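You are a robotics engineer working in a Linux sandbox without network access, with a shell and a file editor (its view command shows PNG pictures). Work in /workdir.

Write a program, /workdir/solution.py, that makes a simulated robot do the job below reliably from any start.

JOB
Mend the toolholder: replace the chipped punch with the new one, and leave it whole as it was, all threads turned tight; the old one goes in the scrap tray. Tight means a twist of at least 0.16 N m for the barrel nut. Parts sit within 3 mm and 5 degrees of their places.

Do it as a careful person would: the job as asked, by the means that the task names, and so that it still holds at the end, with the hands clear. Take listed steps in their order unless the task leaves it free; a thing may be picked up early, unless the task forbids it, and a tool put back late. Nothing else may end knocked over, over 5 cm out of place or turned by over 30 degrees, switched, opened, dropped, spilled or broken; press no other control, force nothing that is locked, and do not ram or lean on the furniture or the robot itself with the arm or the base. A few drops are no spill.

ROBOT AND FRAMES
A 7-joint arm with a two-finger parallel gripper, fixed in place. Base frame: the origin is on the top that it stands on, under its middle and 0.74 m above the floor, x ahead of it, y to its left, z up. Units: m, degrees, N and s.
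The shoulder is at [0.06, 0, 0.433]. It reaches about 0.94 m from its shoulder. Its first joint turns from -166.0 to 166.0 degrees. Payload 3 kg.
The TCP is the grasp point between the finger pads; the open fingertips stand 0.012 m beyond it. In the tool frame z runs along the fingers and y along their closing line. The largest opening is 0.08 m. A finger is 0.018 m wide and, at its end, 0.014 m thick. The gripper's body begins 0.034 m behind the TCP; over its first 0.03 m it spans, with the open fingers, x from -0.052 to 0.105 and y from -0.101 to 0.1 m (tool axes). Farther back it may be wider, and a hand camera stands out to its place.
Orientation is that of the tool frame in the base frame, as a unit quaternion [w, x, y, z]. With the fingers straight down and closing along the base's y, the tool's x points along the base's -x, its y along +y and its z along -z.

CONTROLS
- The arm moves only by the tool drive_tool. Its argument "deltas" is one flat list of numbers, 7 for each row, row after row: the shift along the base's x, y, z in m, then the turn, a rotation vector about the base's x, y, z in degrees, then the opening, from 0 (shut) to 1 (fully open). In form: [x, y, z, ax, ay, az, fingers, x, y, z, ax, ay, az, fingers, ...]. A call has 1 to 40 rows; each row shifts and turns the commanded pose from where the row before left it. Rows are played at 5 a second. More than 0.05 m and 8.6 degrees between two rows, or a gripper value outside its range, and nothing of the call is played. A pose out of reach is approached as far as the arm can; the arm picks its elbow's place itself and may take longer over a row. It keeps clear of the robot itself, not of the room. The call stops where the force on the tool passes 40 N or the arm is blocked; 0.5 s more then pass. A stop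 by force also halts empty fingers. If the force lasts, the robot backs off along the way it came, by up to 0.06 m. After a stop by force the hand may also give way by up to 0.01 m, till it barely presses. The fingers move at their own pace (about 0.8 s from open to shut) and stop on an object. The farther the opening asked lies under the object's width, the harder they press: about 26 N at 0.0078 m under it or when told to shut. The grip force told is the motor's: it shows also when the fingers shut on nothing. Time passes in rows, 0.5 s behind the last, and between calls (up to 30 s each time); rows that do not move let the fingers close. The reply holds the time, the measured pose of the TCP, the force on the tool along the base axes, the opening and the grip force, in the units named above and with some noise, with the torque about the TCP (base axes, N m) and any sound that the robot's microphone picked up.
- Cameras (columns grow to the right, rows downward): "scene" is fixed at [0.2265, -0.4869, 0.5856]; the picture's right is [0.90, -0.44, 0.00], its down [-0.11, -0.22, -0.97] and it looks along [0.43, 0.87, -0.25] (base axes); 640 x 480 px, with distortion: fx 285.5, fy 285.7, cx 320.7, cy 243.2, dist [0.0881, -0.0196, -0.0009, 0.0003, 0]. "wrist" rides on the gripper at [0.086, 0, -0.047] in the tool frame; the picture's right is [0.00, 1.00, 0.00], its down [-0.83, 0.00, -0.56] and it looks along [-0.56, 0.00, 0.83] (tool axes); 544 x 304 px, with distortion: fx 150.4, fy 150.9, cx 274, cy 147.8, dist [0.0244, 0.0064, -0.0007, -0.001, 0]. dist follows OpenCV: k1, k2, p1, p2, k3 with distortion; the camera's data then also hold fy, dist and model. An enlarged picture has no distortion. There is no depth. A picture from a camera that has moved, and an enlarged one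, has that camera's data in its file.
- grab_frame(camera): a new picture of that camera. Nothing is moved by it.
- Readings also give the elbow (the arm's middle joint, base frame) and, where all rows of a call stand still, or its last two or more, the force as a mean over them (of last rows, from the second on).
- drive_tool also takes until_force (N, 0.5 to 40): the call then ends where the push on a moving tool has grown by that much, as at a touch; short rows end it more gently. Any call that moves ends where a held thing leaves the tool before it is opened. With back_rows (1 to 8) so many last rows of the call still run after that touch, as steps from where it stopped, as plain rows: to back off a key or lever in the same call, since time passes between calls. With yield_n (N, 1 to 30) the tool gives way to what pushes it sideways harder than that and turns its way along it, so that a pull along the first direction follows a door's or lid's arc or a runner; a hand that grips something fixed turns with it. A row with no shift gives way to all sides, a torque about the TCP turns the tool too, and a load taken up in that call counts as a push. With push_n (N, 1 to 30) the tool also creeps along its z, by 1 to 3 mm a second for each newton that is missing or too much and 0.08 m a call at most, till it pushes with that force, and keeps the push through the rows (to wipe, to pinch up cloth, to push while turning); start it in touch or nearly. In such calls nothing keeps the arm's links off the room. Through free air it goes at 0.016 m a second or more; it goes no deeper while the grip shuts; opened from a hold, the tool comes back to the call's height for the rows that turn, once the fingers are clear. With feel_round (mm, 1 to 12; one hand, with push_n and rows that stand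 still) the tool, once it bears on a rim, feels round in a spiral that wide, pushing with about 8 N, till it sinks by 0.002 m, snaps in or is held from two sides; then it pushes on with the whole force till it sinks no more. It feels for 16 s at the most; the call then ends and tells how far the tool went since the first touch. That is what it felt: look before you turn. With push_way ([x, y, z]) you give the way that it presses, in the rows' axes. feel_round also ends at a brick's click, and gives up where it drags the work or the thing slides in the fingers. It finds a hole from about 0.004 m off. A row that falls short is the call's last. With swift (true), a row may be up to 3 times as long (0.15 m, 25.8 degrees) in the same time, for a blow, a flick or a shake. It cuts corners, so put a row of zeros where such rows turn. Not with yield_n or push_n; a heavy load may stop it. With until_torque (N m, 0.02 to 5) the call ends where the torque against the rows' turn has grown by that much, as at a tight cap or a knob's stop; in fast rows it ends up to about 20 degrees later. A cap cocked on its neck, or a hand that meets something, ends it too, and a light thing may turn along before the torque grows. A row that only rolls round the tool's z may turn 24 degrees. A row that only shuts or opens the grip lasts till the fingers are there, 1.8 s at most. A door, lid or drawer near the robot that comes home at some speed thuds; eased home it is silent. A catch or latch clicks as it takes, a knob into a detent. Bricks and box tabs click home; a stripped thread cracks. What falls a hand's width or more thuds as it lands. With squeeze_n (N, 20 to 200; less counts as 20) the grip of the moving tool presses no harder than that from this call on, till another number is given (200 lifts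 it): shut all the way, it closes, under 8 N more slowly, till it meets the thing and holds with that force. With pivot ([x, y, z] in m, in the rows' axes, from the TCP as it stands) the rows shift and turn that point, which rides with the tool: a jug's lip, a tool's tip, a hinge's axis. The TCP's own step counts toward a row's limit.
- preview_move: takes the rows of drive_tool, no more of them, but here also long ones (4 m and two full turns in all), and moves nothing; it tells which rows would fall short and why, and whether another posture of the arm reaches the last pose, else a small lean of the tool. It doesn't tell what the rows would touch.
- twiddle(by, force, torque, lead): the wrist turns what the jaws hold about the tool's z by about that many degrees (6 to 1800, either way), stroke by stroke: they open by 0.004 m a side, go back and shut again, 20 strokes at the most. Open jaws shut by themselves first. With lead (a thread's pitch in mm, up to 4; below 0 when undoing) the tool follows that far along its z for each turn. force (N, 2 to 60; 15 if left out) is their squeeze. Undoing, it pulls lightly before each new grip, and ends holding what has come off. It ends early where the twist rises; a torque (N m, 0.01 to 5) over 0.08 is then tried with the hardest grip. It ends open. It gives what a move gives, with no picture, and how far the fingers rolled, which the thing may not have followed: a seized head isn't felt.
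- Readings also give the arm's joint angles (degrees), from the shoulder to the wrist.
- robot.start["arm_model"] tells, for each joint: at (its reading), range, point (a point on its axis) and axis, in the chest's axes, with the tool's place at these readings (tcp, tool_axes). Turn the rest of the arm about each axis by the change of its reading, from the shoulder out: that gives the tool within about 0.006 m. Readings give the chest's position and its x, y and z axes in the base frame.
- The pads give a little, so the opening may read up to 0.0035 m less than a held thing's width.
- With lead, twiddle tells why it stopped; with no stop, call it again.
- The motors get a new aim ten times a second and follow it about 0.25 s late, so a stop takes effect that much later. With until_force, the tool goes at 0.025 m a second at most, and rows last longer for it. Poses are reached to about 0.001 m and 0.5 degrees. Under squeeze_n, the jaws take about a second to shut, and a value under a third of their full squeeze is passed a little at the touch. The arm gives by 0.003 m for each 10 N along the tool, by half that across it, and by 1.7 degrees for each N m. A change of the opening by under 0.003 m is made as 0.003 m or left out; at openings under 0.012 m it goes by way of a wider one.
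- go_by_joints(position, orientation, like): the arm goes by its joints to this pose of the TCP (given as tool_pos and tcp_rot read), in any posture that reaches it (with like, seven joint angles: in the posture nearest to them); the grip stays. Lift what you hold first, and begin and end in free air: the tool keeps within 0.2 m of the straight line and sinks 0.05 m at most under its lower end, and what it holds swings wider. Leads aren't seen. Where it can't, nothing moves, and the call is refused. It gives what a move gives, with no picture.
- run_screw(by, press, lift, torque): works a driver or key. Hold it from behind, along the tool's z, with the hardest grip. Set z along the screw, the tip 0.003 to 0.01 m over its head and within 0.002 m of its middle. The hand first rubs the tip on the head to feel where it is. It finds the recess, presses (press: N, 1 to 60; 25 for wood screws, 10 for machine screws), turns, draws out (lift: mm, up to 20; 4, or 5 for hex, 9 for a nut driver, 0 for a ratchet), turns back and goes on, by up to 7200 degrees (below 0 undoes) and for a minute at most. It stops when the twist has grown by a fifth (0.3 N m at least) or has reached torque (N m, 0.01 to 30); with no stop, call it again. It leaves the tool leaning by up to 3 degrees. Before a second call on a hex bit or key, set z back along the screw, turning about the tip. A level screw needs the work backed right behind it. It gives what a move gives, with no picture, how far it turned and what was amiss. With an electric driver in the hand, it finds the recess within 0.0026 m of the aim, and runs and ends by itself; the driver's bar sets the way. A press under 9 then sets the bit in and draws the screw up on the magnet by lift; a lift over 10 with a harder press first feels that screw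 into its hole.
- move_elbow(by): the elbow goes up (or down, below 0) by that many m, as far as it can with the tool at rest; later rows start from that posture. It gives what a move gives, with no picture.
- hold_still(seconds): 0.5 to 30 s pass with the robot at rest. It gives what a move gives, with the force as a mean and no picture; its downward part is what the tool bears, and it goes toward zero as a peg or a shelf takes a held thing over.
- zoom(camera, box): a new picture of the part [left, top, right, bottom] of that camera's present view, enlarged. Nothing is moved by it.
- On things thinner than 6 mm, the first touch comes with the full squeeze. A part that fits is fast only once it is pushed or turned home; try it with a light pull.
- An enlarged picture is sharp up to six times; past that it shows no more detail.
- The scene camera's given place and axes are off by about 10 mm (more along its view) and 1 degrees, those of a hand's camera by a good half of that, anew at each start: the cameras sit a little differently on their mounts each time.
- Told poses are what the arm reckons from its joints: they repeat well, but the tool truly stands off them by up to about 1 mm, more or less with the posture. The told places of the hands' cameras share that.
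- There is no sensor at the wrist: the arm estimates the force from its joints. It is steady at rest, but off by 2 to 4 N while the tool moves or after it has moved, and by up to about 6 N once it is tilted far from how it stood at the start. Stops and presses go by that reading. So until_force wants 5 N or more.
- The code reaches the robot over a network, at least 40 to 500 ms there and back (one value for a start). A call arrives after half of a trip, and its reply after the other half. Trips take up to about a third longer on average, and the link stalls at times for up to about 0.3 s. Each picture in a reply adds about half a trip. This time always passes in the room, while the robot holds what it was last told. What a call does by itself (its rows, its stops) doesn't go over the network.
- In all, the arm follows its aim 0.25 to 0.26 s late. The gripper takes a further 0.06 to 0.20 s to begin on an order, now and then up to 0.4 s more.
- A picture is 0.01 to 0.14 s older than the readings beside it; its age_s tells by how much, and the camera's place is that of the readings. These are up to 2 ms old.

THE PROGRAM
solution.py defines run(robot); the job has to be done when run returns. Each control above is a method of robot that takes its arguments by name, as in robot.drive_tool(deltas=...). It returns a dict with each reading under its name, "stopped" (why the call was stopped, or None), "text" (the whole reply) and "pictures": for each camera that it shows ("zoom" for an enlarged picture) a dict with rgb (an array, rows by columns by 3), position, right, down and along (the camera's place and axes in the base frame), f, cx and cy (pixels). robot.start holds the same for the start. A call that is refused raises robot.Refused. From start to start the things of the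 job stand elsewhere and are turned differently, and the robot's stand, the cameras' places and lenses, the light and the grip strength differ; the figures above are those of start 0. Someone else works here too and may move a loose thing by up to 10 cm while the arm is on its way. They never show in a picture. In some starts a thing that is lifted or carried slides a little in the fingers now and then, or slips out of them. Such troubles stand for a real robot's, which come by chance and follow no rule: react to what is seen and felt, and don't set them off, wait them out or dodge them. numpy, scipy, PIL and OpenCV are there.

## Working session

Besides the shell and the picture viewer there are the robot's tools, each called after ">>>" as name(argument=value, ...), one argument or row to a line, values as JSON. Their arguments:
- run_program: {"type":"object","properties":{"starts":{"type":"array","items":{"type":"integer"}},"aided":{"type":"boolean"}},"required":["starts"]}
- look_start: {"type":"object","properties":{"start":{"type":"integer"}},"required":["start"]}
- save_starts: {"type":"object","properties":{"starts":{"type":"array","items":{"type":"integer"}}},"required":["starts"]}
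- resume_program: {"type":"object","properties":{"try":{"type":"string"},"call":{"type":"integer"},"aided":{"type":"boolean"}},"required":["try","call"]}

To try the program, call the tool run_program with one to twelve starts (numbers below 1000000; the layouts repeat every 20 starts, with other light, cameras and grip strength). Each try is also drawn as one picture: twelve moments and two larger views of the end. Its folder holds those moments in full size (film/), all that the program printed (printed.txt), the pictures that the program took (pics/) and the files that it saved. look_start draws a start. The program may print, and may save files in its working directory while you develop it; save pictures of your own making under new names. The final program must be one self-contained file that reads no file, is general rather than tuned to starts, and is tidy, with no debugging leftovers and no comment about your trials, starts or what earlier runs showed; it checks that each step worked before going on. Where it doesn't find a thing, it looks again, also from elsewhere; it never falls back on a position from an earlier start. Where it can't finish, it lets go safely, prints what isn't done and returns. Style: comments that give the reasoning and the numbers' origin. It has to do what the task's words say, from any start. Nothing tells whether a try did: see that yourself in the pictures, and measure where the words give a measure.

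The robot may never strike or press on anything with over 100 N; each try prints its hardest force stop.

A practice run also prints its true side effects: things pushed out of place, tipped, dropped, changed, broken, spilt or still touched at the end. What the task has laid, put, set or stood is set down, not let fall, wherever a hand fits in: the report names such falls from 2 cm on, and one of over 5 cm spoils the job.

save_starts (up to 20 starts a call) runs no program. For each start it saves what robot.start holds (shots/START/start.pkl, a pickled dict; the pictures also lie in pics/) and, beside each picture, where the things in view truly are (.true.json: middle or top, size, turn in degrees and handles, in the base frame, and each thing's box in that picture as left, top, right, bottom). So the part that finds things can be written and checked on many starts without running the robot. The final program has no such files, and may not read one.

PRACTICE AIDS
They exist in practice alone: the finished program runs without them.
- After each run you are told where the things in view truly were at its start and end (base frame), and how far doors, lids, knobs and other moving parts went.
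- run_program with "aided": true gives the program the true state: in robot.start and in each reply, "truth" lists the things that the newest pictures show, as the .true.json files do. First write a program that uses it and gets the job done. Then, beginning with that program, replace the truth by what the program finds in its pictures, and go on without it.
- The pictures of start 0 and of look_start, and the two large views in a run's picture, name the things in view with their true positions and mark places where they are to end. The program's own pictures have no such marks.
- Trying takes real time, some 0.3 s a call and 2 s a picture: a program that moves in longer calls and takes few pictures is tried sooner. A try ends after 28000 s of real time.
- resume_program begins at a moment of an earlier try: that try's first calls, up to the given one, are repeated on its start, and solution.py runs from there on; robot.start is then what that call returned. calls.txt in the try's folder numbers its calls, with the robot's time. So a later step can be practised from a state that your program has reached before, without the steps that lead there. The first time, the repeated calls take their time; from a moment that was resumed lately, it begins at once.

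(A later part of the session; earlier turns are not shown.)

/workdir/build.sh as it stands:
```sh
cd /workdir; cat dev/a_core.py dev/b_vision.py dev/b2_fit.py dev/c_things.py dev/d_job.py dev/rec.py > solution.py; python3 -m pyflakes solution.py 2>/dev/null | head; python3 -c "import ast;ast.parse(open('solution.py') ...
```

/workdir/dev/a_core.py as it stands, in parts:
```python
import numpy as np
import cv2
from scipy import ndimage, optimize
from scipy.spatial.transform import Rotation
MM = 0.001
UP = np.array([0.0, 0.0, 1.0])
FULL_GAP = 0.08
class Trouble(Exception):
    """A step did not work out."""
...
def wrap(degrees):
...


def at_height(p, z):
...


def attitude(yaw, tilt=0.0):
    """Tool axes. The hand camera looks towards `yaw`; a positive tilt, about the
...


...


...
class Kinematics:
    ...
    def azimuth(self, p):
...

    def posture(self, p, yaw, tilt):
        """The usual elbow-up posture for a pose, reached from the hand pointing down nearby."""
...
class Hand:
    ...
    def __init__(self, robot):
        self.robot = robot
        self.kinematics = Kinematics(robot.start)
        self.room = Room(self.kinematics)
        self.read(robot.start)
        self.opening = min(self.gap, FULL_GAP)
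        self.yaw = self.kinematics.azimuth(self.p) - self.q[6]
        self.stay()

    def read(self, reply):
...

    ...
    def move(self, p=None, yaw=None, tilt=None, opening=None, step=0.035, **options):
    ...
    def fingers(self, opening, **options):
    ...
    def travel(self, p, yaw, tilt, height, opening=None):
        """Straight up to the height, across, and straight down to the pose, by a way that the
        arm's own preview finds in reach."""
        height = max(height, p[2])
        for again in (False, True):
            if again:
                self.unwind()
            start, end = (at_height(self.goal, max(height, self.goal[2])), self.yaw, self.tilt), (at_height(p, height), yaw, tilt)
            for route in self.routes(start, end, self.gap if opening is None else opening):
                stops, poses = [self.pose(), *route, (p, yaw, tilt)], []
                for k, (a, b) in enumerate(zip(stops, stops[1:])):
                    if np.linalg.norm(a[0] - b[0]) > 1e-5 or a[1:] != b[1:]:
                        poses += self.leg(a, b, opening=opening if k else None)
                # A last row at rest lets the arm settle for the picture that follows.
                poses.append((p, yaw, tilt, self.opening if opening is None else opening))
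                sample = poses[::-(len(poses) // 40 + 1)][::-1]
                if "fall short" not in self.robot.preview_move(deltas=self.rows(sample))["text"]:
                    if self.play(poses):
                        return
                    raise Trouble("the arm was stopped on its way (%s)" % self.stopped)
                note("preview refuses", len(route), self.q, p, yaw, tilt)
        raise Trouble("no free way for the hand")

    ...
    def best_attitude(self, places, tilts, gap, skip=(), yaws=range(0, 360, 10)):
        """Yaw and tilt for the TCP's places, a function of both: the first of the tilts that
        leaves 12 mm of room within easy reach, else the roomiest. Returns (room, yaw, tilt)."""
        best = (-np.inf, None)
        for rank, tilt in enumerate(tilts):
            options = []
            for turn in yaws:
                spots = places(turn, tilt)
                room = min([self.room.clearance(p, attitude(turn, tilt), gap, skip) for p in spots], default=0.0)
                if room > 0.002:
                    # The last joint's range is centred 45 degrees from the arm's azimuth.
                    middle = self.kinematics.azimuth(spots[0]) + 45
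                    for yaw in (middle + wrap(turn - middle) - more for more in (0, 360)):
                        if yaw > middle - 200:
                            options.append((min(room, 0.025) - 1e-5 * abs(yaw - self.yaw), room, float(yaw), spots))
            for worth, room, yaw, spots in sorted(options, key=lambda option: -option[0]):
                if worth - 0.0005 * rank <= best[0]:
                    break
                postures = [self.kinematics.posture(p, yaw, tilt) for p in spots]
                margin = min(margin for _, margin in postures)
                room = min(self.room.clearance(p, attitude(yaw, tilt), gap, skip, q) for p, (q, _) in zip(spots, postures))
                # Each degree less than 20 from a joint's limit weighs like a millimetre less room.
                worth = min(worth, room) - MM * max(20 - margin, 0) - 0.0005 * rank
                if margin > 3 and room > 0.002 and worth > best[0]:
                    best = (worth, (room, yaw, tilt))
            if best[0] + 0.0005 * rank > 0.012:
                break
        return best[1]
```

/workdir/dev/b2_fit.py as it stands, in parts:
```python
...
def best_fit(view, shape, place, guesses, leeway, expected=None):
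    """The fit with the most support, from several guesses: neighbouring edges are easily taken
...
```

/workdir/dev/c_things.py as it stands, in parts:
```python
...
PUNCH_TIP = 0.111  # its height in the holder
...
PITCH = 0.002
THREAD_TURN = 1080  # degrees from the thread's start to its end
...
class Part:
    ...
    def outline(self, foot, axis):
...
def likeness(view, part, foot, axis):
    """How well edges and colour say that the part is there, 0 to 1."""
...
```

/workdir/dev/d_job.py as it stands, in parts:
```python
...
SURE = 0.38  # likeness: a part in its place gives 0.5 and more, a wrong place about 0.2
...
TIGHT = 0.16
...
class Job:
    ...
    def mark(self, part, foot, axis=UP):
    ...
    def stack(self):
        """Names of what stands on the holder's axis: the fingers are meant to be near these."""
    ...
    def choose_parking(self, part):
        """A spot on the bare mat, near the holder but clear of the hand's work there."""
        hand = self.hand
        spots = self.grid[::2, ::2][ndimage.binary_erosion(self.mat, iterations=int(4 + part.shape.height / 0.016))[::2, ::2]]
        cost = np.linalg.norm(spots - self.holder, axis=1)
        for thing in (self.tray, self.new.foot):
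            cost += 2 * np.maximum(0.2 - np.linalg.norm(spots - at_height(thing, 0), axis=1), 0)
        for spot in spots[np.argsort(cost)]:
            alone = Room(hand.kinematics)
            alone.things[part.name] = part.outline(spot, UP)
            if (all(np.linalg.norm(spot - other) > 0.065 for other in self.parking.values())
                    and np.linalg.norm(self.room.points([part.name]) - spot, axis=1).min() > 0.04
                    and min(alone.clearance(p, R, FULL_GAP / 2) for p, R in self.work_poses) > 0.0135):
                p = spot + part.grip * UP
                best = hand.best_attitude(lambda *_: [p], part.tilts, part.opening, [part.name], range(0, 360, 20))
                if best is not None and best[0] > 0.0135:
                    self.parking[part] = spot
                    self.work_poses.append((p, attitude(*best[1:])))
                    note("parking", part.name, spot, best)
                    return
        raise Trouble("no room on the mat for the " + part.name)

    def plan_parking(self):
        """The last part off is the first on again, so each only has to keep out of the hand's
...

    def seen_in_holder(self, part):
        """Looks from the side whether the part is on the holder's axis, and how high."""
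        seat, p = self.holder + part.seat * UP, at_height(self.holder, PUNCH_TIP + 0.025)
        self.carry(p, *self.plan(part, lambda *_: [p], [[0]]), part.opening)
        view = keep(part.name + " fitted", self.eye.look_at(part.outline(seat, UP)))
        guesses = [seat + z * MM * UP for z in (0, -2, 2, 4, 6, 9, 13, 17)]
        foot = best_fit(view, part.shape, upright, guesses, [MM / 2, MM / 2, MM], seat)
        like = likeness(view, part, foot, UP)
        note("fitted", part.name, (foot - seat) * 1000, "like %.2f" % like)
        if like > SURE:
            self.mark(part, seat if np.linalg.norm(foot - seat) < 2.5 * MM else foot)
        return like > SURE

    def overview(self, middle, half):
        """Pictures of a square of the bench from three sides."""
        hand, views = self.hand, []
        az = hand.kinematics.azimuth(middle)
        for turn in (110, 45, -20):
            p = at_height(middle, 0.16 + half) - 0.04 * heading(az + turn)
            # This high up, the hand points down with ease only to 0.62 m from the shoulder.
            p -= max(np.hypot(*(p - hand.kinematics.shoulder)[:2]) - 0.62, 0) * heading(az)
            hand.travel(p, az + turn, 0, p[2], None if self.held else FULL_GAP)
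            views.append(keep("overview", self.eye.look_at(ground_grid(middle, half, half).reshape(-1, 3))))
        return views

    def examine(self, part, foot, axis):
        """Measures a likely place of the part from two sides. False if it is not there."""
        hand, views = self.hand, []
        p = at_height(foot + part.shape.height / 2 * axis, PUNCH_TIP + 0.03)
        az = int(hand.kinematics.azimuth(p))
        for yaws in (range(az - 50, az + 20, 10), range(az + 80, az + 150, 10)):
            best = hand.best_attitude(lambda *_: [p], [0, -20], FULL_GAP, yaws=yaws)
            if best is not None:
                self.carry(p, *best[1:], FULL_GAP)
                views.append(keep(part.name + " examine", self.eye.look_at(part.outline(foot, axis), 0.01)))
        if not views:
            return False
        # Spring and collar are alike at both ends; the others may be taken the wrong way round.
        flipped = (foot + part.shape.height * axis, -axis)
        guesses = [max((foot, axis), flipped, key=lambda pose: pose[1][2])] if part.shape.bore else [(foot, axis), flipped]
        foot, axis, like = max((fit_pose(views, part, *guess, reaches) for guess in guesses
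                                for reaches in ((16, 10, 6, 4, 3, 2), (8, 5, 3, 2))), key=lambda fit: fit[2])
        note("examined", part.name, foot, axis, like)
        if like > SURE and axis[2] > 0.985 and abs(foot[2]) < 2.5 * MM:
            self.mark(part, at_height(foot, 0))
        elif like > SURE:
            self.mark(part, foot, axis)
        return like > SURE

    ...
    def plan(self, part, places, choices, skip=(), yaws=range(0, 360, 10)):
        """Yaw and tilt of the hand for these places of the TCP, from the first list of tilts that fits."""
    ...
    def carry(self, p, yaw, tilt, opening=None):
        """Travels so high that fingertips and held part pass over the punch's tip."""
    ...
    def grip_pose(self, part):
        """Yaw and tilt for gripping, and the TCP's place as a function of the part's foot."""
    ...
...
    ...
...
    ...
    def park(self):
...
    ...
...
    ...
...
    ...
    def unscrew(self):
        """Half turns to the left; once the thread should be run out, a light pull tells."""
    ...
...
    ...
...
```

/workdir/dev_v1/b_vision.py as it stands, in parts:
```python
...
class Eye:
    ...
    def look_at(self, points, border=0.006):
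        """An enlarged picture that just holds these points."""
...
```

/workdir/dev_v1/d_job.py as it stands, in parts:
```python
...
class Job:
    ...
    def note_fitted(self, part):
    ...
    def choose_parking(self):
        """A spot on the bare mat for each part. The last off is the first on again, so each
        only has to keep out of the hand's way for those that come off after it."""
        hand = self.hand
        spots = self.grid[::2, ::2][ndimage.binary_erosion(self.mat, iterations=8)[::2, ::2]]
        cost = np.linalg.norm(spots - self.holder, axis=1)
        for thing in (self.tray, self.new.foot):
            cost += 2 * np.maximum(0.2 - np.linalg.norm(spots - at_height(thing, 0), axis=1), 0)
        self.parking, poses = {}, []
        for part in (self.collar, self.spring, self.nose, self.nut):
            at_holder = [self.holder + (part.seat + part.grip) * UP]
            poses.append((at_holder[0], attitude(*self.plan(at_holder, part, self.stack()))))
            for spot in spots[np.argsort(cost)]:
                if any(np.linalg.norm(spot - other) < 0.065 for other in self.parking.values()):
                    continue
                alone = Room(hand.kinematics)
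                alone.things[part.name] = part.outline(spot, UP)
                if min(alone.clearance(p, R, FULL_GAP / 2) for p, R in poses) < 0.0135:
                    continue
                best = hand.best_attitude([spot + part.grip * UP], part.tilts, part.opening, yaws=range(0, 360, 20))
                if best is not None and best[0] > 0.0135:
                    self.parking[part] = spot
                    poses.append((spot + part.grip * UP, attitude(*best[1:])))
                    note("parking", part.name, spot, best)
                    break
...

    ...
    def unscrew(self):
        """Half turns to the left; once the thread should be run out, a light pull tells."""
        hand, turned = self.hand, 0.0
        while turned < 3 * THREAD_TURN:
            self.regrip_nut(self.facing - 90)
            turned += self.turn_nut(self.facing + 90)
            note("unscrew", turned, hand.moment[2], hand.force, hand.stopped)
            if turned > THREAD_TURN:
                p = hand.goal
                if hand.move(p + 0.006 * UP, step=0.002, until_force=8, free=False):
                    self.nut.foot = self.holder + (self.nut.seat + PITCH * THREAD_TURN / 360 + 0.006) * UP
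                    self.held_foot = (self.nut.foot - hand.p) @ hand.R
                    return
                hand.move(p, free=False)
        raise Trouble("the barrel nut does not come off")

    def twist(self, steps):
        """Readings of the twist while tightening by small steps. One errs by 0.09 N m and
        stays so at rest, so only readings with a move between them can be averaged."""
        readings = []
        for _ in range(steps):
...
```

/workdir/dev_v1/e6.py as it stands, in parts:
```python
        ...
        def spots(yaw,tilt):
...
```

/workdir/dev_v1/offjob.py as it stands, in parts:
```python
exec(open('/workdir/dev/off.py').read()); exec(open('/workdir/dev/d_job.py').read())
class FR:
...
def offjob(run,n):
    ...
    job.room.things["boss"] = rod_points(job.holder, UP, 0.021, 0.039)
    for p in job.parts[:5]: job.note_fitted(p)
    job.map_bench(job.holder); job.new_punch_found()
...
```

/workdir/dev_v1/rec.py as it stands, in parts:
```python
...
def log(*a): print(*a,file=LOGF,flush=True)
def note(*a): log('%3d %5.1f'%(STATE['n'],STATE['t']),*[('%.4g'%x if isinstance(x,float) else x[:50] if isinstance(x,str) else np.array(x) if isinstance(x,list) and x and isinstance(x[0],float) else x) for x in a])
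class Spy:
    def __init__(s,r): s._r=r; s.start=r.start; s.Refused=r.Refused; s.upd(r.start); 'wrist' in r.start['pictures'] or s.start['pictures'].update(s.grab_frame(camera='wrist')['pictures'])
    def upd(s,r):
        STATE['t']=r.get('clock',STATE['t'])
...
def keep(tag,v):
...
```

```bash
        if on_holder and part is self.nut:
            self.unscrew()
        rise = CARRY - self.foot_height() if on_holder and part in self.rings else 0.03
        if not hand.move(hand.goal + rise * UP, step=0.01, free=False):
            self.held = None
            raise Trouble("the %s does not come free" % part.name)
        self.check_hold()

    def check_hold(self):
        """Measures anew how the part sits in the fingers, since it may slide."""
        hand, part = self.hand, self.held
        if hand.gap < 4 * MM:
            raise Trouble("the %s slipped out of the fingers" % part.name)

        def place(x):
            return hand.p + hand.R @ x[:3], frame(hand.R @ self.held_axis(x[3]), hand.yaw + 90), None

        guess = np.r_[self.held_foot, self.lean]
        view = keep(part.name + " held", self.eye.look_at(part.outline(place(guess)[0], place(guess)[1][:, 2]), 0.007))
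        ray = unit(self.held_foot + 0.7 * part.shape.height * self.held_axis() - self.eye.seat_p)
        across = np.cross(ray, [0, 1, 0])
        guesses = [guess + np.r_[(d * ray + a * across) * MM, 0] for d in (0, -2, 2, 5, 8) for a in (0, -1.5, 1.5, -3, 3)]
        x = best_fit(view, part.shape, place, guesses, [MM, MM, MM, 0.5], guess)
        like = likeness(view, part, place(x)[0], place(x)[1][:, 2])
        note("held", part.name, "foot", x[:3] * 1000, "lean", x[3], "change", (x - guess) * [1000, 1000, 1000, 1], "like %.2f" % like, "gap", hand.gap)
        if like > SURE:
            self.held_foot, self.lean = x[:3], float(x[3])

    def foot_height(self):
        return (self.hand.p + self.hand.R @ self.held_foot)[2]

    # ------------------------------------------------------------ putting down

    def resting(self, spot, yaw, tilt):
        """Place of the TCP at which the held part, its middle over the spot, just bears at its height."""
        R, part = attitude(yaw, tilt), self.held
        axis = R @ self.held_axis()
        return spot - at_height(part.shape.height / 2 * axis, part.lowest(axis)) - R @ self.held_foot

    def hover(self, spot, gap, slants, skip=(), yaws=range(0, 360, 10)):
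        """Brings the held part, slanted by one of these angles, `gap` above a spot and measures it
        there once more. Returns the place of the TCP that would put it down."""
        hand, part = self.hand, self.held

        def places(yaw, tilt):
            p = self.resting(spot, yaw, tilt)
            return [p] if p[2] - fingertip_depth(tilt) > spot[2] - MM else []

        for _ in range(4):
            yaw, tilt = self.plan(part, places, [[self.lean + slant for slant in slants]], skip, yaws)
            slant = tilt - self.lean
            self.carry(self.resting(spot, yaw, tilt) + gap * UP, yaw, tilt)
            self.check_hold()
            p = self.resting(spot, yaw, self.lean + slant)
            if abs(self.lean + slant - tilt) < 5 and np.linalg.norm(p + gap * UP - hand.goal) < 0.006:
                hand.move(p + gap * UP, yaw, self.lean + slant)
                return p
        raise Trouble("the %s keeps sliding in the fingers" % part.name)

    def lower_to_touch(self, p, force=8):
        """Lowers the TCP to about p, where the held part should bear. True if it does so there.
        The pads hold about 15 N along the part, and the force reading errs by up to 4 N."""
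        hand = self.hand
        if hand.move(p + 0.003 * UP, step=0.004, until_force=force, free=False):
            hand.move(p - 0.005 * UP, step=MM, until_force=5, free=False)
        note("touch", self.held.name, (hand.p - p) * 1000, hand.stopped, hand.force)
        return hand.p[2] < p[2] + 2.5 * MM

    def let_go(self, spot, clear):
        """Opens, and lifts the fingertips above the height `clear`. The part is then expected at
        the spot: upright if it was nearly so, else on its side."""
        hand, part = self.hand, self.held
        axis = hand.R @ self.held_axis()
        hand.fingers(part.opening, free=False)
        self.held = None
        if axis[2] > 0.85:
            self.mark(part, spot)
        else:
            axis = unit(at_height(axis, 0))
            self.mark(part, spot - at_height(part.shape.height / 2 * axis, part.lowest(axis)), axis)
        hand.move(at_height(hand.goal, max(clear + 0.032, hand.goal[2])), step=0.02)

    def laying_slants(self):
        """Slants that bring the held punch nearly level, head down, with a tilt that the hand can take."""
        return [side * slant for slant in (78, 72, 84, 66, 60) for side in (-1, 1) if -32 < self.lean + side * slant < TILTS[1] + 2]

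    def park(self):
        """Stands the held part on the mat; if the hand cannot tilt that far, a ring is turned as
        far as can be and a punch is laid down."""
        hand, part = self.hand, self.held
        if part not in self.parking:
            self.choose_parking(part)
        spot, slants = self.parking[part], [np.clip(self.lean, *TILTS) - self.lean]
        if part not in self.rings:
            slants = [0] * (abs(self.lean) < 50) + self.laying_slants()
        # From above the tray's height the way down is felt, in case something was put there.
        if not self.lower_to_touch(self.hover(spot, 0.032, slants)):
            hand.move(hand.goal + 0.02 * UP, free=False)
            self.mat &= np.linalg.norm(self.grid - self.parking.pop(part), axis=2) > 0.05
            raise Trouble("something is in the way on the mat")
        self.let_go(spot, part.shape.height)
        self.sight(part)

    def scrap(self):
        """Lays the chipped punch in the tray, looking first whether that still stands as it did."""
        hand, eye = self.hand, self.eye
        for _ in range(3):
            floor = at_height(self.tray, 0.004)
            yaws = [self.tray[2] + end + skew for end in (0, 180) for skew in (0, -12, 12, -24, 24)]
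            p = self.hover(floor, 0.06, self.laying_slants(), yaws=yaws)
            tray = find_tray([keep("tray", eye.look())], self.tray, 0.22)
            stays = tray is not None and np.hypot(*(tray - self.tray)[:2]) + MM * abs(wrap(2 * (tray - self.tray)[2])) / 2 < 0.012
            if not stays:
                tray = find_tray(self.overview(floor, 0.2), self.tray, 0.3)
            if tray is not None:
                self.mark_tray(tray)
            if stays and hand.move(p + 0.03 * UP) and self.lower_to_touch(p):
                self.let_go(floor, 0.08)
                view = keep("chipped punch scrapped", eye.look_at(self.old.outline(self.old.foot, self.old.axis), 0.015))
                foot, axis, like = fit_pose([view], self.old, self.old.foot, self.old.axis, (14, 9, 6, 4, 3, 2))
                note("scrapped", foot, axis, like)
                self.mark(self.old, foot, axis)
                if like > SURE and self.in_tray(self.old):
                    return
                break
        raise Trouble("the chipped punch is not seen to lie in the tray")

    def put_on(self, seat):
        """Lowers the held part into the holder until its foot bears at this height."""
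        hand, part = self.hand, self.held
        entry = self.collar.seat if part is self.new else PUNCH_TIP
        for shift in [(0, 0), (0, 0), (1, 0), (-1, 0), (0, 1), (0, -1)]:
            p = self.hover(self.holder + np.r_[1.2 * MM * np.array(shift), seat], entry - seat + 0.01, [0], self.stack())
            if self.lower_to_touch(p):
                return
            # A chamfer pushes the hand aside, towards the fit: it is pressed on from there.
            if any(self.lower_to_touch(at_height(hand.p, p[2]), 6) for _ in range(2 * (part is self.new))):
                return
            hand.move(hand.goal + (entry + 0.01 - self.foot_height()) * UP, step=0.008, free=False)
        raise Trouble("the %s does not go on" % part.name)

    def fit(self):
        """Puts the held part in its place in the holder and looks whether it is there."""
        part = self.held
        # A ring goes over the punch only if it stood square and the palm keeps clear of the tip.
        if part in self.rings and (part.foot[2] != 0 or part.axis is not UP or abs(self.lean - part.tilts[0]) > 5):
            raise Trouble("the %s has to be gripped anew" % part.name)
        self.put_on(part.seat + THREAD_RISE * (part is self.nut))
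        if part is self.nut:
            self.tighten()
        self.let_go(self.holder + part.seat * UP, PUNCH_TIP)
        if not (self.seen_in_holder(part) and self.seated(part)):
            raise Trouble("the %s is not in its place" % part.name)

    # ------------------------------------------------------------ the thread

    def turn_nut(self, yaw, opening=0.0, step=22.6, **options):
        """Turns the hand about the nut's axis; while it grips, it follows the thread. Returns how far."""
        hand = self.hand
        first, z = hand.yaw, hand.goal[2]

        def place(y):
            return at_height(self.holder - attitude(y) @ self.held_foot, z + PITCH * (y - first) / 360 * (not opening))

        yaws = np.linspace(first, yaw, int(abs(yaw - first) / step) + 2)[1:]
        if not hand.play([(place(y), y, 0.0, opening) for y in yaws], free=bool(opening), **options):
            hand.goal = place(hand.yaw)
        return abs(hand.yaw - first)

    def regrip_nut(self, yaw, **options):
        hand = self.hand
        self.held_foot = at_height((0, 0), self.held_foot[2])
        hand.fingers(self.nut.width + 0.011, free=False)
        self.turn_nut(yaw, hand.opening)
        hand.fingers(0.0, free=False, **options)
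        if abs(hand.gap - self.nut.width) > 3 * MM:
            self.held = None
            raise Trouble("the nut is not between the fingers")

    def unscrew(self):
        """Half turns to the left; once the thread should be run out, a light pull tells."""
        hand, free = self.hand, self.nut.seat + THREAD_RISE
        self.twist = None
        for _ in range(20):
            if self.foot_height() > free - 0.3 * MM:
                p = hand.goal - max(self.foot_height() - free, 0) * UP * (self.nut.foot[2] < free)
                if hand.move(hand.goal + 0.006 * UP, step=0.002, until_force=8, free=False):
                    return
                hand.move(p, free=False)
            self.regrip_nut(self.facing - 90)
            self.turn_nut(self.facing + 90)
            note("unscrew", self.foot_height(), hand.moment[2], hand.force, hand.stopped)
        self.held = None
        raise Trouble("the barrel nut does not come off")

    def mean_twist(self, opening):
        """Mean twist over ten small steps to the right, after 12 degrees to wind the wrist up. One
        reading errs by 0.09 N m and stays so at rest, so only moves between them give a better mean."""
        readings = []
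        for degrees in [12] + [2] * 10:
            self.turn_nut(self.hand.yaw - degrees, opening, 6)
            readings.append(self.hand.moment[2])
        note("twist", opening, np.mean(readings[1:]), readings)
        return float(np.mean(readings[1:]))

    def tighten(self):
        """Half turns to the right till the twist stands clearly above TIGHT. With a squeeze of
        30 N the pads slip at about twice that, which keeps the thread from harm."""
        hand, turned, idle = self.hand, 0.0, None
        while turned < 1.7 * THREAD_TURN:
            if hand.yaw < self.facing - 50:
                self.regrip_nut(self.facing + 90, squeeze_n=30)
            near_end = turned > THREAD_TURN - 200
            turned += self.turn_nut(self.facing - 60 if near_end else self.facing - 90, step=12 if near_end else 22.6, until_torque=0.3)
            note("tighten", turned, hand.moment[2], hand.force, hand.stopped)
            if near_end and hand.stopped or turned > THREAD_TURN:
                twist, yaw = self.mean_twist(0.0), hand.yaw
                turned += 32
                if idle is None:
                    # The joints' own friction is in the reading too; it shows with the fingers open.
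                    hand.fingers(self.nut.width + 0.011, free=False)
                    self.turn_nut(yaw + 32, hand.opening)
                    idle = self.mean_twist(hand.opening)
                    self.regrip_nut(self.facing + 90)
                if twist - idle > TIGHT + 0.06:
                    self.twist = twist - idle
                    hand.fingers(self.nut.opening, free=False, squeeze_n=200)
                    return
        self.held = None
        raise Trouble("the barrel nut does not come tight")

    # ------------------------------------------------------------ the whole

    def still_to_do(self):
        """The steps that are left, as (part, how to put it), judged from where the parts are."""
        steps = []
        self.scrapped = self.scrapped or self.in_tray(self.old)
        if not self.scrapped:
            steps = [(ring, self.park) for ring in self.rings
                     if ring not in self.parking or np.linalg.norm(ring.foot - self.parking[ring]) > 0.02]
            steps.append((self.old, self.scrap))
        return steps + [(part, self.fit) for part in [self.new] + self.rings[::-1]
                        if not self.scrapped or not self.seated(part) or part is self.nut and self.twist is None]

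    def recover(self, part):
        """After a mishap: sets down what is held or finds what is lost, and looks whether what
        is uppermost in the holder still stands."""
        hand = self.hand
        if self.held and hand.gap < 4 * MM or self.held and "left the tool" in (hand.stopped or ""):
            part.foot, self.held = hand.p + hand.R @ self.held_foot, None
        if self.held:
            self.park()
        else:
            hand.fingers(max(part.opening, hand.opening), free=False, squeeze_n=200)
            self.search(part)
        for uppermost in [other for other in self.parts if self.in_holder(other)][:1]:
            if uppermost is not part:
                self.search(uppermost)

    def mend(self):
        self.survey()
        self.plan_parking()
        troubled, mishaps = None, 0
        while troubled or self.still_to_do():
            try:
                if troubled:
                    self.recover(troubled)
                else:
                    troubled, put = self.still_to_do()[0]
                    self.fetch(troubled)
                    put()
                troubled = None
            except Trouble as trouble:
                note("TROUBLE", trouble)
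                mishaps += 1
                if mishaps > PATIENCE:
                    raise

    def retire(self):
        """Sets down what may still be held, and takes the hand up and away."""
        hand = self.hand
        if self.held and hand.gap > 4 * MM:
            hand.move(at_height(hand.goal, 0.01), step=0.004, until_force=8, free=False)
        hand.fingers(max(hand.opening, min(hand.gap + 0.016, FULL_GAP)), free=False)
        hand.move(at_height(hand.goal, max(hand.goal[2], 0.25)))


def run(robot):
    job = Job(robot)
    try:
        job.mend()
        print("Done: punch replaced, barrel nut tightened with about %.2f N m." % job.twist)
    except (Trouble, robot.Refused) as trouble:
        steps = job.still_to_do() if job.parking else []
        print("Not done (%s). Left to do: %s." % (trouble, ", ".join(
            "%s the %s" % (put.__name__, part.name) for part, put in steps) or "everything"))
    job.retire()
E
python3 - <<'E'
def sub(path, a, b):
    s=open(path).read(); assert s.count(a)==1,(path,a); open(path,'w').write(s.replace(a,b))
sub('/workdir/dev/c_things.py','''THREAD_TURN = 1080  # degrees from the thread's start to its end
''','''THREAD_TURN = 1080  # degrees from the thread's start to its end
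THREAD_RISE = PITCH * THREAD_TURN / 360
''')
sub('/workdir/dev/a_core.py','''

# ---------------------------------------------------------------- kinematics and room
''','''

def lean_of(axis, yaw, tilt):
    """The tilt at which a part, gripped with its axis pointing this way, is upright."""
    x, _, z = axis @ attitude(yaw, tilt)
    return float(np.degrees(np.arctan2(x, -z)))


# ---------------------------------------------------------------- kinematics and room
''')
E
sh build.sh; grep -h "unscrew\|tighten\|twist" runs/020_start12/log.txt
```

```text
 31  53.9 unscrew 180 -0.07 [-1.1 -2.1  0.1] None
 34  60.2 unscrew 360 0.06 [-0.3 -3.3  0.7] None
 37  66.8 unscrew 540 -0.07 [ 0.5 -2.5  2. ] None
 40  73.4 unscrew 720 -0.07 [-0.7 -2.   0.1] None
 43  80.3 unscrew 900 0.07 [ 0.5 -0.8  1.3] None
 46  87.7 unscrew 1080 0.09 [-0.1 -1.2 -0.2] None
 49  94.8 unscrew 1260 0.09 [-0.3 -1.9  3.1] None
199 362.1 tighten 81.38 0.24 [-0.2 -1.2 -2.3] None
212 377.8 tighten 281.4 0.1 [-0.8 -0.6  1.1] None
215 384.1 tighten 461.4 0.05 [ 0.5 -3.1  1.4] None
218 390.4 tighten 641.4 0.04 [-1.2 -0.4  1.2] None
221 397.1 tighten 821.4 0.11 [-2.1 -0.1  2. ] None
224 403.7 tighten 1001 0.07 [-3.2 -2.3  1.1] None
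227 409.4 tighten 1083 0 [-0.4 -0.7 -0.1] stopped in row 5: the torque grew by the amount as
239 419.1 twist 1107 0.202 0.4433 [0.32 0.31 0.27 0.46 0.39 0.43 0.47 0.39 0.61 0.59 0.65 0.43]
```

```bash
cd /workdir && python3 - <<'E'
p='/workdir/dev/d_job.py'
s=open(p).read()
def between(a,b,new):
    global s
    i=s.index(a); j=s.index(b,i); s=s[:i]+new+s[j:]
def sub(a,b):
    global s
    assert s.count(a)==1,a; s=s.replace(a,b)
between('    def seen_in_holder(self, part):','    def overview(','''    def close_views(self, part, foot, axis, border, sectors):
        """Enlarged pictures of a part from above the punch's height, one from each sector of yaws
        (from the arm's azimuth) that has room for the hand."""
        p = at_height(foot + part.shape.height / 2 * axis, PUNCH_TIP + 0.03)
        az = int(self.hand.kinematics.azimuth(p))
        for low, high in sectors:
            best = self.hand.best_attitude(lambda *_: [p], [0, -20], part.opening, yaws=range(az + low, az + high, 10))
            if best is not None:
                self.carry(p, *best[1:], part.opening)
                yield keep(part.name + " close", self.eye.look_at(part.outline(foot, axis), border))

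    def seen_in_holder(self, part):
        """Looks, if need be from several sides, whether the part is on the holder's axis, and how high."""
        seat = self.holder + part.seat * UP
        for view in self.close_views(part, seat, UP, 0.008, [(-90, 180), (-50, 20), (80, 150)]):
            guesses = [seat + z * MM * UP for z in (0, -2, 2, 4, 6, 9, 13, 17)]
            foot = best_fit(view, part.shape, upright, guesses, [MM / 2, MM / 2, MM], seat)
            note("fitted", part.name, (foot - seat) * 1000, "like %.2f" % likeness(view, part, foot, UP))
            if likeness(view, part, foot, UP) > SURE:
                self.mark(part, seat if np.linalg.norm(foot - seat) < 2.5 * MM else foot)
                return True
        return False

''')
between('        hand, views = self.hand, []\n        p = at_height(foot + part.shape.height / 2 * axis, PUNCH_TIP + 0.03)\n        az = int(hand','        if not views:','''        views = list(self.close_views(part, foot, axis, 0.012, [(-50, 20), (80, 150)]))
''')
between('    def unscrew(self):','    def mean_twist(','''    def unscrew(self):
        """Half turns to the left; once the thread should be run out, a light pull tells."""
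        hand, turned = self.hand, (self.nut.foot[2] - self.nut.seat) / PITCH * 360
        self.twist = None
        for _ in range(14):
            self.regrip_nut(self.facing - 90)
            turned += self.turn_nut(self.facing + 90)
            note("unscrew", turned, hand.moment[2], hand.force, hand.stopped)
            if turned > THREAD_TURN + 90:
                p = hand.goal
                if hand.move(p + 0.006 * UP, step=0.002, until_force=8, free=False):
                    return
                hand.move(p, free=False)
        self.held = None
        raise Trouble("the barrel nut does not come off")

''')
between('        hand, turned, idle = self.hand, 0.0, None','        self.held = None\n        raise Trouble("the barrel nut does not come tight")','''        hand, turned = self.hand, 0.0
        while turned < 1.7 * THREAD_TURN:
            if hand.yaw < self.facing - 50 or hand.opening:
                self.regrip_nut(self.facing + 90, squeeze_n=30)
            near_end = turned > THREAD_TURN - 200
            turned += self.turn_nut(self.facing - (60 if near_end else 90), step=12 if near_end else 22.6, until_torque=0.3)
            note("tighten", turned, hand.moment[2], hand.force, hand.stopped)
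            if (near_end and hand.stopped) or turned > THREAD_TURN:
                yaw, twist = hand.yaw, self.mean_twist(0.0)
                turned += yaw - hand.yaw
                # The joints' own friction is in the readings too; the same steps show it with open fingers.
                hand.fingers(self.nut.width + 0.011, free=False, squeeze_n=200)
                self.turn_nut(yaw, hand.opening)
                twist -= self.mean_twist(hand.opening)
                if twist > TIGHT + 0.06:
                    self.twist = twist
                    return
''')
sub('iterations=int(4 + part.shape.height / 0.016)','iterations=8')
sub('''        if self.held and hand.gap < 4 * MM or self.held and "left the tool" in (hand.stopped or ""):
            part.foot, self.held = hand.p + hand.R @ self.held_foot, None
        if self.held:
''','''        if self.still_held():
''')
sub('''    def recover(self, part):''','''    def still_held(self):
        """Whether a part is in the fingers. One that has slipped out is expected under the hand."""
        hand = self.hand
        if self.held and (hand.gap < 4 * MM or "left the tool" in (hand.stopped or "")):
            self.held.foot, self.held = hand.p + hand.R @ self.held_foot, None
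        return self.held is not None

    def recover(self, part):''')
sub('''        if self.held and hand.gap > 4 * MM:
            hand.move(at_height(hand.goal, 0.01), step=0.004, until_force=8, free=False)
''','''        with contextlib.suppress(Trouble):
            if self.still_held():
                self.park()
        if self.still_held():
            hand.move(at_height(hand.goal, 0.01), step=0.004, until_force=8, free=False)
''')
sub('''    except (Trouble, robot.Refused) as trouble:
        steps''','''    except Exception as trouble:
        note("GIVEN UP", trouble)
        steps''')
sub('''    job.retire()
''','''    with contextlib.suppress(Trouble, robot.Refused):
        job.retire()
''')
sub('''            except Trouble as trouble:
                note("TROUBLE", trouble)''','''            except (Trouble, self.hand.robot.Refused) as trouble:
                note("TROUBLE", trouble)''')
open(p,'w').write(s)
p='/workdir/dev/a_core.py'
s=open(p).read(); sub('import numpy as np\nimport cv2\n','import contextlib\n\nimport cv2\nimport numpy as np\n'); open(p,'w').write(s)
p='/workdir/dev/rec.py'
s=open(p).read()
sub("def note(*a): log(","def note(*a):\n    if a[0]=='GIVEN UP': log(traceback.format_exc())\n    if a[0] in('TROUBLE','UNWIND','preview refuses'): print(STATE['n'],a[0],str(a[1])[:70])\n    log(")
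open(p,'w').write(s)
p='/workdir/dev/offjob.py'
s=open(p).read()
sub("job.note_fitted(p)","job.mark(p,job.holder+p.seat*UP)")
open(p,'w').write(s)
E
sh build.sh
cat > /tmp/plan.py <<'E'
import sys
exec(open('/workdir/dev/offjob.py').read())
LOG=[]
def note(*a): LOG.append(a)
def one(n):
    run=('019_start%d' if n<12 else '020_start%d')%n
    t=time.time(); job,eye,V=offjob(run,n); t1=time.time(); out=[]
    try:
        job.plan_parking(); t2=time.time()
        out.append('park '+' '.join('%.0f'%(1000*np.linalg.norm(s-job.holder)) for s in job.parking.values()))
        def take(part):
            yaw,tilt,along,place=job.grip_pose(part); job.hand.yaw=yaw
            job.held,job.lean=part,lean_of(part.axis,yaw,tilt); job.held_foot=(part.foot-place())@attitude(yaw,tilt); job.room.things.pop(part.name)
            return '%.0f/%.0f/%.0f'%(LOG[-1][2][0]*1000,yaw-job.hand.kinematics.azimuth(part.foot),tilt)
        def put(spot,slants,skip=(),yaws=range(0,360,10)):
            part=job.held; yaw,tilt=job.plan(part,lambda y,t:[job.resting(spot,y,t)],[[job.lean+s for s in slants]],skip,yaws); job.hand.yaw=yaw
            job.held=None; job.mark(part,spot); return '>%.0f/%.0f/%.0f'%(LOG[-1][2][0]*1000,yaw-job.hand.kinematics.azimuth(spot),tilt)
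        for part in job.rings: out.append(take(part)+put(job.parking[part],[0]))
        a=take(job.old); out.append(a+put(at_height(job.tray,.004),job.laying_slants(),yaws=[job.tray[2] + end + skew for end in (0, 180) for skew in (0, -12, 12, -24, 24)]))
        job.room.things.pop(job.old.name)
        for part in [job.new]+job.rings[::-1]:
            a=take(part); out.append(a+put(job.holder+part.seat*UP,[0],job.stack()))
    except Trouble as e: out.append('TROUBLE %s'%e); t2=t1
    return '%2d %.0fs '%(n,t2-t1)+' '.join(out)
from multiprocessing import Pool
with Pool(8) as P:
    for r in P.map(one,range(20)): print(r)
E
nproc; OMP_NUM_THREADS=1 python3 /tmp/plan.py
```

```text
2
 0 4s park 92 110 120 210 27/-120/0>35/-144/0 41/-110/0>23/-144/0 41/-130/45>29/-127/45 25/-130/45>13/134/45 38/140/60>14/150/-0 32/143/0>55/170/0 13/134/45>26/70/45 29/-127/45>41/-130/45 23/-144/0>65/-110/0 35/-144/0>48/-120/0
 1 7s park 92 100 85 230 49/-76/0>21/183/0 64/154/0>19/37/0 37/104/45>29/-123/45 25/-126/45>19/149/45 38/154/60>14/47/-0 30/-3/-28>47/134/-28 19/149/45>26/-106/45 29/-123/45>41/-126/45 19/37/0>65/44/0 21/183/0>49/154/0
 2 4s park 82 92 85 225 49/-78/0>32/-140/0 65/-108/0>22/34/0 25/32/45>15/137/45 24/82/45>24/-134/45 42/-138/60>14/-29/-0 32/-33/0>55/-38/0 24/-134/45>26/-138/45 15/137/45>37/142/45 20/34/0>65/42/0 32/170/0>49/162/0
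 3 4s park 76 92 85 228 49/-78/0>28/12/0 64/22/0>22/34/0 37/22/45>14/136/45 26/-108/45>24/-113/45 42/-118/60>14/24/-0 32/5/0>55/2/0 24/-113/45>25/-118/45 14/136/45>37/142/45 20/34/0>65/42/0 28/12/0>50/42/0
 4 11s park 92 122 85 126 50/-107/0>31/57/0 64/143/0>17/35/0 30/33/45>25/125/45 26/-107/45>16/127/45 37/133/60>15/200/-0 32/162/0>55/153/0 16/127/45>26/-107/45 25/125/45>37/123/45 17/35/0>64/143/0 27/77/0>49/153/0
 5 3s park 92 112 157 180 45/-74/0>26/-99/0 63/-84/0>16/-105/0 39/-94/45>18/-145/45 26/-134/45>25/-99/45 46/-104/60>14/-50/-0 29/1/-36>52/116/-36 25/-99/45>26/-104/45 18/-145/45>39/-144/45 16/-105/0>64/-94/0 26/-99/0>46/-84/0
 6 3s park 92 130 124 76 31/-67/0>17/-55/0 40/-47/0>30/-115/0 35/-117/45>26/150/45 26/-97/45>12/148/45 23/153/60>14/173/-0 32/152/0>33/153/0 12/148/45>26/-97/45 26/150/45>27/-47/45 30/-115/0>54/-97/0 17/-55/0>49/-47/0
 7 3s park 100 128 170 220 46/-107/0>31/59/0 55/143/0>26/176/0 37/153/45>28/-134/45 24/-137/45>22/-125/45 27/-137/60>14/-75/-0 32/-56/0>57/-107/0 22/-125/45>25/-127/45 28/-134/45>41/-127/45 26/86/0>62/143/0 15/169/0>48/163/0
 8 4s park 76 92 149 76 49/-76/0>17/38/0 43/44/0>28/93/0 27/-56/45>14/159/45 26/-106/45>24/-111/45 42/-116/60>9/-12/-6 30/-2/-15>48/74/-15 24/-111/45>25/-116/45 14/159/45>27/-56/45 39/-127/0>55/-96/0 17/38/0>50/44/0
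 9 2s park 92 100 100 165 49/-76/0>27/-90/0 64/-76/0>15/-84/0 25/-126/45>29/-123/45 26/-136/45>14/140/45 36/144/60>9/-12/-6 32/-1/0>55/-6/0 14/140/45>26/74/45 29/-123/45>41/-126/45 15/-84/0>64/-76/0 27/-90/0>49/-76/0
10 3s park 108 140 177 219 43/-90/0>26/67/0 56/110/0>35/23/0 37/40/45>28/-138/45 26/-130/45>20/-130/45 44/-130/60>14/0/-0 32/14/0>47/110/0 20/-130/45>26/-130/45 28/-138/45>40/-130/45 33/-107/0>57/-90/0 26/67/0>41/110/0
11 4s park 92 100 100 228 47/-107/0>28/9/0 63/143/0>19/63/0 29/103/45>26/-153/45 26/-137/45>14/138/45 38/143/60>14/152/-0 32/97/0>55/143/0 14/138/45>25/-127/45 26/-153/45>39/-147/45 19/63/0>64/143/0 28/9/0>49/143/0
12 3s park 81 171 198 212 49/-84/0>32/34/0 64/86/0>33/54/0 41/66/45>30/-96/45 26/-104/45>25/-98/45 42/-104/60>14/154/-0 32/158/0>52/146/0 25/-98/45>26/-104/45 36/-106/45>41/-104/45 44/14/0>64/86/0 34/84/0>49/96/0
13 11s park 94 112 89 100 49/-72/0>26/-108/0 55/-102/0>22/-97/0 26/-92/45>16/158/45 26/78/45>17/142/45 25/148/60>14/35/-0 30/-1/-15>52/78/-15 17/142/45>26/78/45 16/158/45>26/148/45 22/83/0>54/88/0 26/-108/0>50/-102/0
14 2s park 91 99 132 234 27/-94/0>21/83/0 41/106/0>16/163/0 37/156/45>15/140/45 26/-104/45>28/-120/45 44/-124/60>14/-23/-0 32/-36/0>55/-84/0 28/-120/45>25/-124/45 15/140/45>37/146/45 16/163/0>64/156/0 22/173/0>49/166/0
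15 3s park 76 92 85 237 49/-78/0>37/92/0 64/102/0>22/34/0 32/32/45>14/137/45 24/32/45>25/-123/45 42/-128/60>14/-1/-0 32/-4/0>55/-8/0 25/-123/45>25/-128/45 14/137/45>37/142/45 20/34/0>65/42/0 37/92/0>49/102/0
16 2s park 72 92 112 102 45/-78/0>30/-88/0 55/-78/0>26/-128/0 41/-128/45>15/136/45 26/-108/45>19/-123/45 42/-128/60>14/14/-0 30/11/0>54/22/0 19/-123/45>25/-128/45 15/136/45>26/142/45 25/142/0>58/142/0 34/42/0>50/52/0
17 4s park 92 110 85 126 49/-76/0>32/59/0 66/64/0>17/37/0 25/44/45>31/-133/45 26/-136/45>17/130/45 37/134/60>14/130/-0 30/-2/-15>56/74/-15 17/130/45>26/-106/45 31/-133/45>41/-136/45 17/37/0>65/44/0 32/59/0>50/64/0
18 3s park 110 150 108 236 41/-78/0>29/62/0 58/82/0>27/23/0 36/32/45>30/-136/45 25/-108/45>14/151/45 38/152/60>14/154/-0 32/26/0>49/22/0 14/151/45>26/72/45 30/-136/45>37/-128/45 27/23/0>58/32/0 29/62/0>44/82/0
19 3s park 92 100 85 221 49/-78/0>22/130/0 64/152/0>22/34/0 30/12/45>29/-126/45 25/-128/45>14/137/45 38/142/60>14/171/-0 32/87/0>56/82/0 14/137/45>25/-118/45 29/-126/45>41/-128/45 20/34/0>65/42/0 22/130/0>49/152/0
```

```bash
cd /workdir && cat > /tmp/q.py <<'E'
exec(open('/workdir/dev/offjob.py').read())
def note(*a): pass
h=Job(FR(0)).hand; K=h.kinematics; print(K.low,K.high)
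for r in (0.5,0.7):
  p=np.array([0.06+r*np.cos(1.2),r*np.sin(1.2),0.03]); az=K.azimuth(p)
  for tilt in (0,45):
    for d in (-150,-135,-120,-100,-80,80,140,160,180,200):
        q,m=K.posture(p,az+d,tilt); print(r,tilt,d,q.round(0),'%.0f'%m)
E
python3 /tmp/q.py
```

```text
[-164.  -99.  -50.    6. -164.    5. -209.] [164.  99.  50. 174. 164. 179. 119.]
0.5 0 -150 [115.  56. -37. 122.  75.  31. 100.] 13
0.5 0 -135 [112.  54. -34. 122.  73.  29.  86.] 16
0.5 0 -120 [109.  52. -31. 122.  69.  26.  72.] 19
0.5 0 -100 [105.  51. -28. 123.  66.  23.  54.] 18
0.5 0 -80 [103.  50. -26. 123.  64.  22.  35.] 17
0.5 0 80 [ 49.  45.  13. 126. -43.  13. -48.] 8
0.5 0 140 [ 31.  51.  29. 122. -67.  25. -93.] 20
0.5 0 160 [  30.   52.   30.  122.  -68.   25. -113.] 20
0.5 0 180 [  31.   51.   29.  122.  -67.   24. -133.] 19
0.5 0 200 [  28.   53.   32.  122.  -70.   27. -152.] 18
0.5 45 -150 [ 88.  46. -20. 129. 141.  47.  21.] 23
0.5 45 -135 [ 77.  45. -14. 127. 122.  47.  18.] 36
0.5 45 -120 [ 69.  46.  -8. 123. 103.  47.  17.] 42
0.5 45 -100 [ 53.  47.   6. 119.  72.  43.  21.] 38
0.5 45 -80 [ 49.  50.   9. 113.  48.  49.  25.] 41
0.5 45 80 [ 89.  50.  -9. 113. -47.  49. -25.] 41
0.5 45 140 [  59.   45.   14.  128. -128.   47.  -18.] 36
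0.5 45 160 [  38.   49.   27.  130. -153.   47.  -28.] 11
0.5 45 180 [  14.   61.   41.  129. -164.   40.  -52.] -1
0.5 45 200 [ -16.   91.   50.  123. -163.   25. -115.] -1
0.7 0 -150 [102.  77. -44.  76.  61.  51. 119.] -1
0.7 0 -135 [ 99.  74. -39.  77.  55.  48. 109.] 10
0.7 0 -120 [ 97.  73. -36.  77.  51.  46.  96.] 14
0.7 0 -100 [ 91.  69. -28.  78.  41.  43.  79.] 22
0.7 0 -80 [ 86.  67. -20.  79.  30.  40.  64.] 30
0.7 0 80 [ 54.  66.  18.  79. -27.  39. -66.] 32
0.7 0 140 [  47.   69.   28.   78.  -40.   42. -120.] 22
0.7 0 160 [  45.   70.   30.   78.  -43.   43. -139.] 20
0.7 0 180 [  43.   71.   32.   78.  -46.   44. -158.] 18
0.7 0 200 [  42.   72.   35.   78.  -49.   46. -176.] 15
0.7 45 -150 [ 84.  63. -19.  90. 122.  34.  49.] 29
0.7 45 -135 [ 77.  63. -14.  88. 105.  40.  47.] 35
0.7 45 -120 [ 71.  64. -10.  84.  87.  47.  47.] 35
0.7 45 -100 [60. 69.  1. 74. 59. 55. 48.] 30
0.7 45 -80 [56. 78.  5. 55. 39. 71. 48.] 21
0.7 45 80 [ 82.  78.  -6.  55. -38.  70. -48.] 21
0.7 45 140 [  59.   63.   15.   89. -110.   38.  -48.] 33
0.7 45 160 [  46.   66.   25.   90. -134.   30.  -53.] 25
0.7 45 180 [  31.   75.   38.   86. -149.   20.  -72.] 12
0.7 45 200 [  21.   88.   47.   80. -134.    6. -119.] 1
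```

```bash
cd /workdir && python3 - <<'E'
p='/workdir/dev/a_core.py'
s=open(p).read()
def sub(a,b):
    global s
    assert s.count(a)==1,a; s=s.replace(a,b)
sub('''                    # The last joint's range is centred 45 degrees from the arm's azimuth.
                    middle = self.kinematics.azimuth(spots[0]) + 45
                    for yaw in (middle + wrap(turn - middle) - more for more in (0, 360)):
                        if yaw > middle - 200:
                            options.append((min(room, 0.025) - 1e-5 * abs(yaw - self.yaw), room, float(yaw), spots))
''','''                    # The last joint spans -119 to 209 degrees from the arm's azimuth; a tilt eases it.
                    az = self.kinematics.azimuth(spots[0])
                    yaw = az + 5 + wrap(turn - az - 5)
                    if yaw > az - 95 - 1.1 * max(tilt, 0) and not any(
                            abs(yaw - other) < 25 and np.hypot(*(spots[0] - p)[:2]) < 0.02 for p, other in self.unreached):
                        options.append((min(room, 0.025) - 1e-5 * abs(yaw - self.yaw), room, float(yaw), spots))
''')
sub('''        raise Trouble("no free way for the hand")''','''        self.unreached.append((p, yaw))
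        raise Trouble("no free way for the hand")''')
sub('''        self.opening = min(self.gap, FULL_GAP)
''','''        self.opening, self.unreached = min(self.gap, FULL_GAP), []
''')
open(p,'w').write(s)
E
sh build.sh; OMP_NUM_THREADS=1 python3 /tmp/plan.py
```

```text
 0 4s park 92 110 120 210 30/180/0>31/136/0 42/170/0>21/126/0 37/140/45>29/-127/45 25/-130/45>13/134/45 38/140/60>14/150/-0 32/143/0>55/170/0 13/134/45>26/70/45 29/-127/45>41/-130/45 21/126/0>64/170/0 31/136/0>49/180/0
 1 7s park 92 100 85 230 49/-76/0>21/183/0 64/154/0>19/37/0 37/104/45>29/-123/45 25/-126/45>19/149/45 38/154/60>14/47/-0 30/-3/-28>47/134/-28 19/149/45>26/-106/45 29/-123/45>41/-126/45 19/37/0>65/44/0 21/183/0>49/154/0
 2 5s park 82 92 85 225 49/-78/0>32/170/0 64/152/0>22/34/0 25/32/45>15/137/45 24/82/45>24/-134/45 42/-138/60>14/-29/-0 32/-33/0>55/-38/0 24/-134/45>26/-138/45 15/137/45>37/142/45 20/34/0>65/42/0 32/170/0>49/162/0
 3 4s park 76 92 85 228 49/-78/0>28/12/0 64/22/0>22/34/0 37/22/45>14/136/45 26/-108/45>24/-113/45 42/-118/60>14/24/-0 32/5/0>55/2/0 24/-113/45>25/-118/45 14/136/45>37/142/45 20/34/0>65/42/0 28/12/0>50/42/0
 4 12s park 92 122 85 126 49/153/0>27/77/0 64/143/0>17/35/0 30/33/45>25/125/45 26/-107/45>16/127/45 37/133/60>9/176/-0 32/162/0>55/153/0 16/127/45>26/-107/45 25/125/45>37/123/45 17/35/0>64/143/0 27/77/0>49/153/0
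 5 2s park 92 112 157 200 45/-74/0>27/-20/0 63/-4/0>19/-85/0 37/-74/45>17/-135/45 26/-134/45>25/-99/45 46/-104/60>14/-50/-0 29/1/-36>52/116/-36 25/-99/45>26/-104/45 17/-135/45>41/-134/45 19/-85/0>62/-74/0 27/-20/0>47/-4/0
 6 3s park 92 130 124 76 31/-67/0>17/-55/0 40/-47/0>28/25/0 34/-97/45>26/150/45 26/-97/45>12/148/45 23/153/60>14/173/-0 32/152/0>33/153/0 12/148/45>26/-97/45 26/150/45>27/-47/45 28/25/0>35/23/0 18/125/0>49/133/0
 7 4s park 100 128 170 220 46/153/0>15/169/0 63/153/0>26/176/0 37/153/45>28/-134/45 24/-137/45>22/-125/45 27/-137/60>14/-75/-0 32/-56/0>55/143/0 22/-125/45>25/-127/45 28/-134/45>41/-127/45 26/86/0>62/143/0 15/169/0>48/163/0
 8 3s park 76 92 149 76 49/-76/0>17/38/0 43/44/0>28/93/0 27/-56/45>14/159/45 26/-106/45>24/-111/45 42/-116/60>9/-12/-6 30/-2/-15>48/74/-15 24/-111/45>25/-116/45 14/159/45>27/-56/45 28/93/0>52/94/0 17/38/0>50/44/0
 9 2s park 92 100 100 165 49/-76/0>27/-90/0 64/-76/0>15/-84/0 25/-126/45>29/-123/45 26/-136/45>14/140/45 36/144/60>9/-12/-6 32/-1/0>55/-6/0 14/140/45>26/74/45 29/-123/45>41/-126/45 15/-84/0>64/-76/0 27/-90/0>49/-76/0
10 2s park 108 140 177 219 43/-90/0>26/67/0 56/110/0>35/23/0 37/40/45>28/-138/45 26/-130/45>20/-130/45 44/-130/60>14/0/-0 32/14/0>47/110/0 20/-130/45>26/-130/45 28/-138/45>40/-130/45 35/23/0>56/110/0 26/67/0>41/110/0
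11 5s park 92 110 100 228 49/143/0>28/9/0 63/143/0>19/63/0 29/103/45>21/-143/45 26/-137/45>13/138/45 38/143/60>14/152/-0 32/97/0>55/143/0 13/138/45>25/-127/45 21/-143/45>41/-137/45 19/63/0>64/143/0 28/9/0>49/143/0
12 2s park 81 171 198 212 49/-84/0>32/34/0 64/86/0>33/54/0 41/66/45>30/-96/45 26/-104/45>25/-98/45 42/-104/60>14/154/-0 32/158/0>52/146/0 25/-98/45>26/-104/45 36/-106/45>41/-104/45 44/14/0>64/86/0 34/84/0>49/96/0
13 12s park 94 112 89 100 49/-72/0>22/162/0 61/158/0>22/83/0 39/88/45>16/158/45 26/78/45>17/142/45 25/148/60>14/35/-0 30/-1/-15>52/78/-15 17/142/45>26/78/45 16/158/45>26/148/45 22/83/0>54/88/0 22/162/0>49/158/0
14 3s park 91 99 132 234 27/-94/0>21/83/0 41/106/0>16/163/0 37/156/45>15/140/45 26/-104/45>28/-120/45 44/-124/60>14/-23/-0 32/-36/0>55/-84/0 28/-120/45>25/-124/45 15/140/45>37/146/45 16/163/0>64/156/0 22/173/0>49/166/0
15 3s park 76 92 85 237 49/-78/0>37/92/0 64/102/0>22/34/0 32/32/45>14/137/45 24/32/45>25/-123/45 42/-128/60>14/-1/-0 32/-4/0>55/-8/0 25/-123/45>25/-128/45 14/137/45>37/142/45 20/34/0>65/42/0 37/92/0>49/102/0
16 2s park 72 92 112 102 45/-78/0>30/-88/0 55/-78/0>25/142/0 26/142/45>15/136/45 26/-108/45>19/-123/45 42/-128/60>14/14/-0 30/11/0>54/22/0 19/-123/45>25/-128/45 15/136/45>26/142/45 25/142/0>58/142/0 34/42/0>50/52/0
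17 4s park 92 110 85 126 49/-76/0>32/59/0 66/64/0>17/37/0 25/44/45>31/-133/45 26/-136/45>17/130/45 37/134/60>14/130/-0 30/-2/-15>56/74/-15 17/130/45>26/-106/45 31/-133/45>41/-136/45 17/37/0>65/44/0 32/59/0>50/64/0
18 3s park 110 150 108 206 41/-78/0>54/16/0 57/22/0>27/23/0 36/32/45>15/64/45 26/72/45>14/151/45 38/152/60>14/154/-0 32/26/0>49/22/0 14/151/45>26/72/45 15/64/45>37/72/45 27/23/0>58/32/0 54/16/0>45/42/0
19 3s park 92 100 85 221 49/-78/0>22/130/0 64/152/0>22/34/0 30/12/45>29/-126/45 25/-128/45>14/137/45 38/142/60>14/171/-0 32/87/0>56/82/0 14/137/45>25/-118/45 29/-126/45>41/-128/45 20/34/0>65/42/0 22/130/0>49/152/0
```

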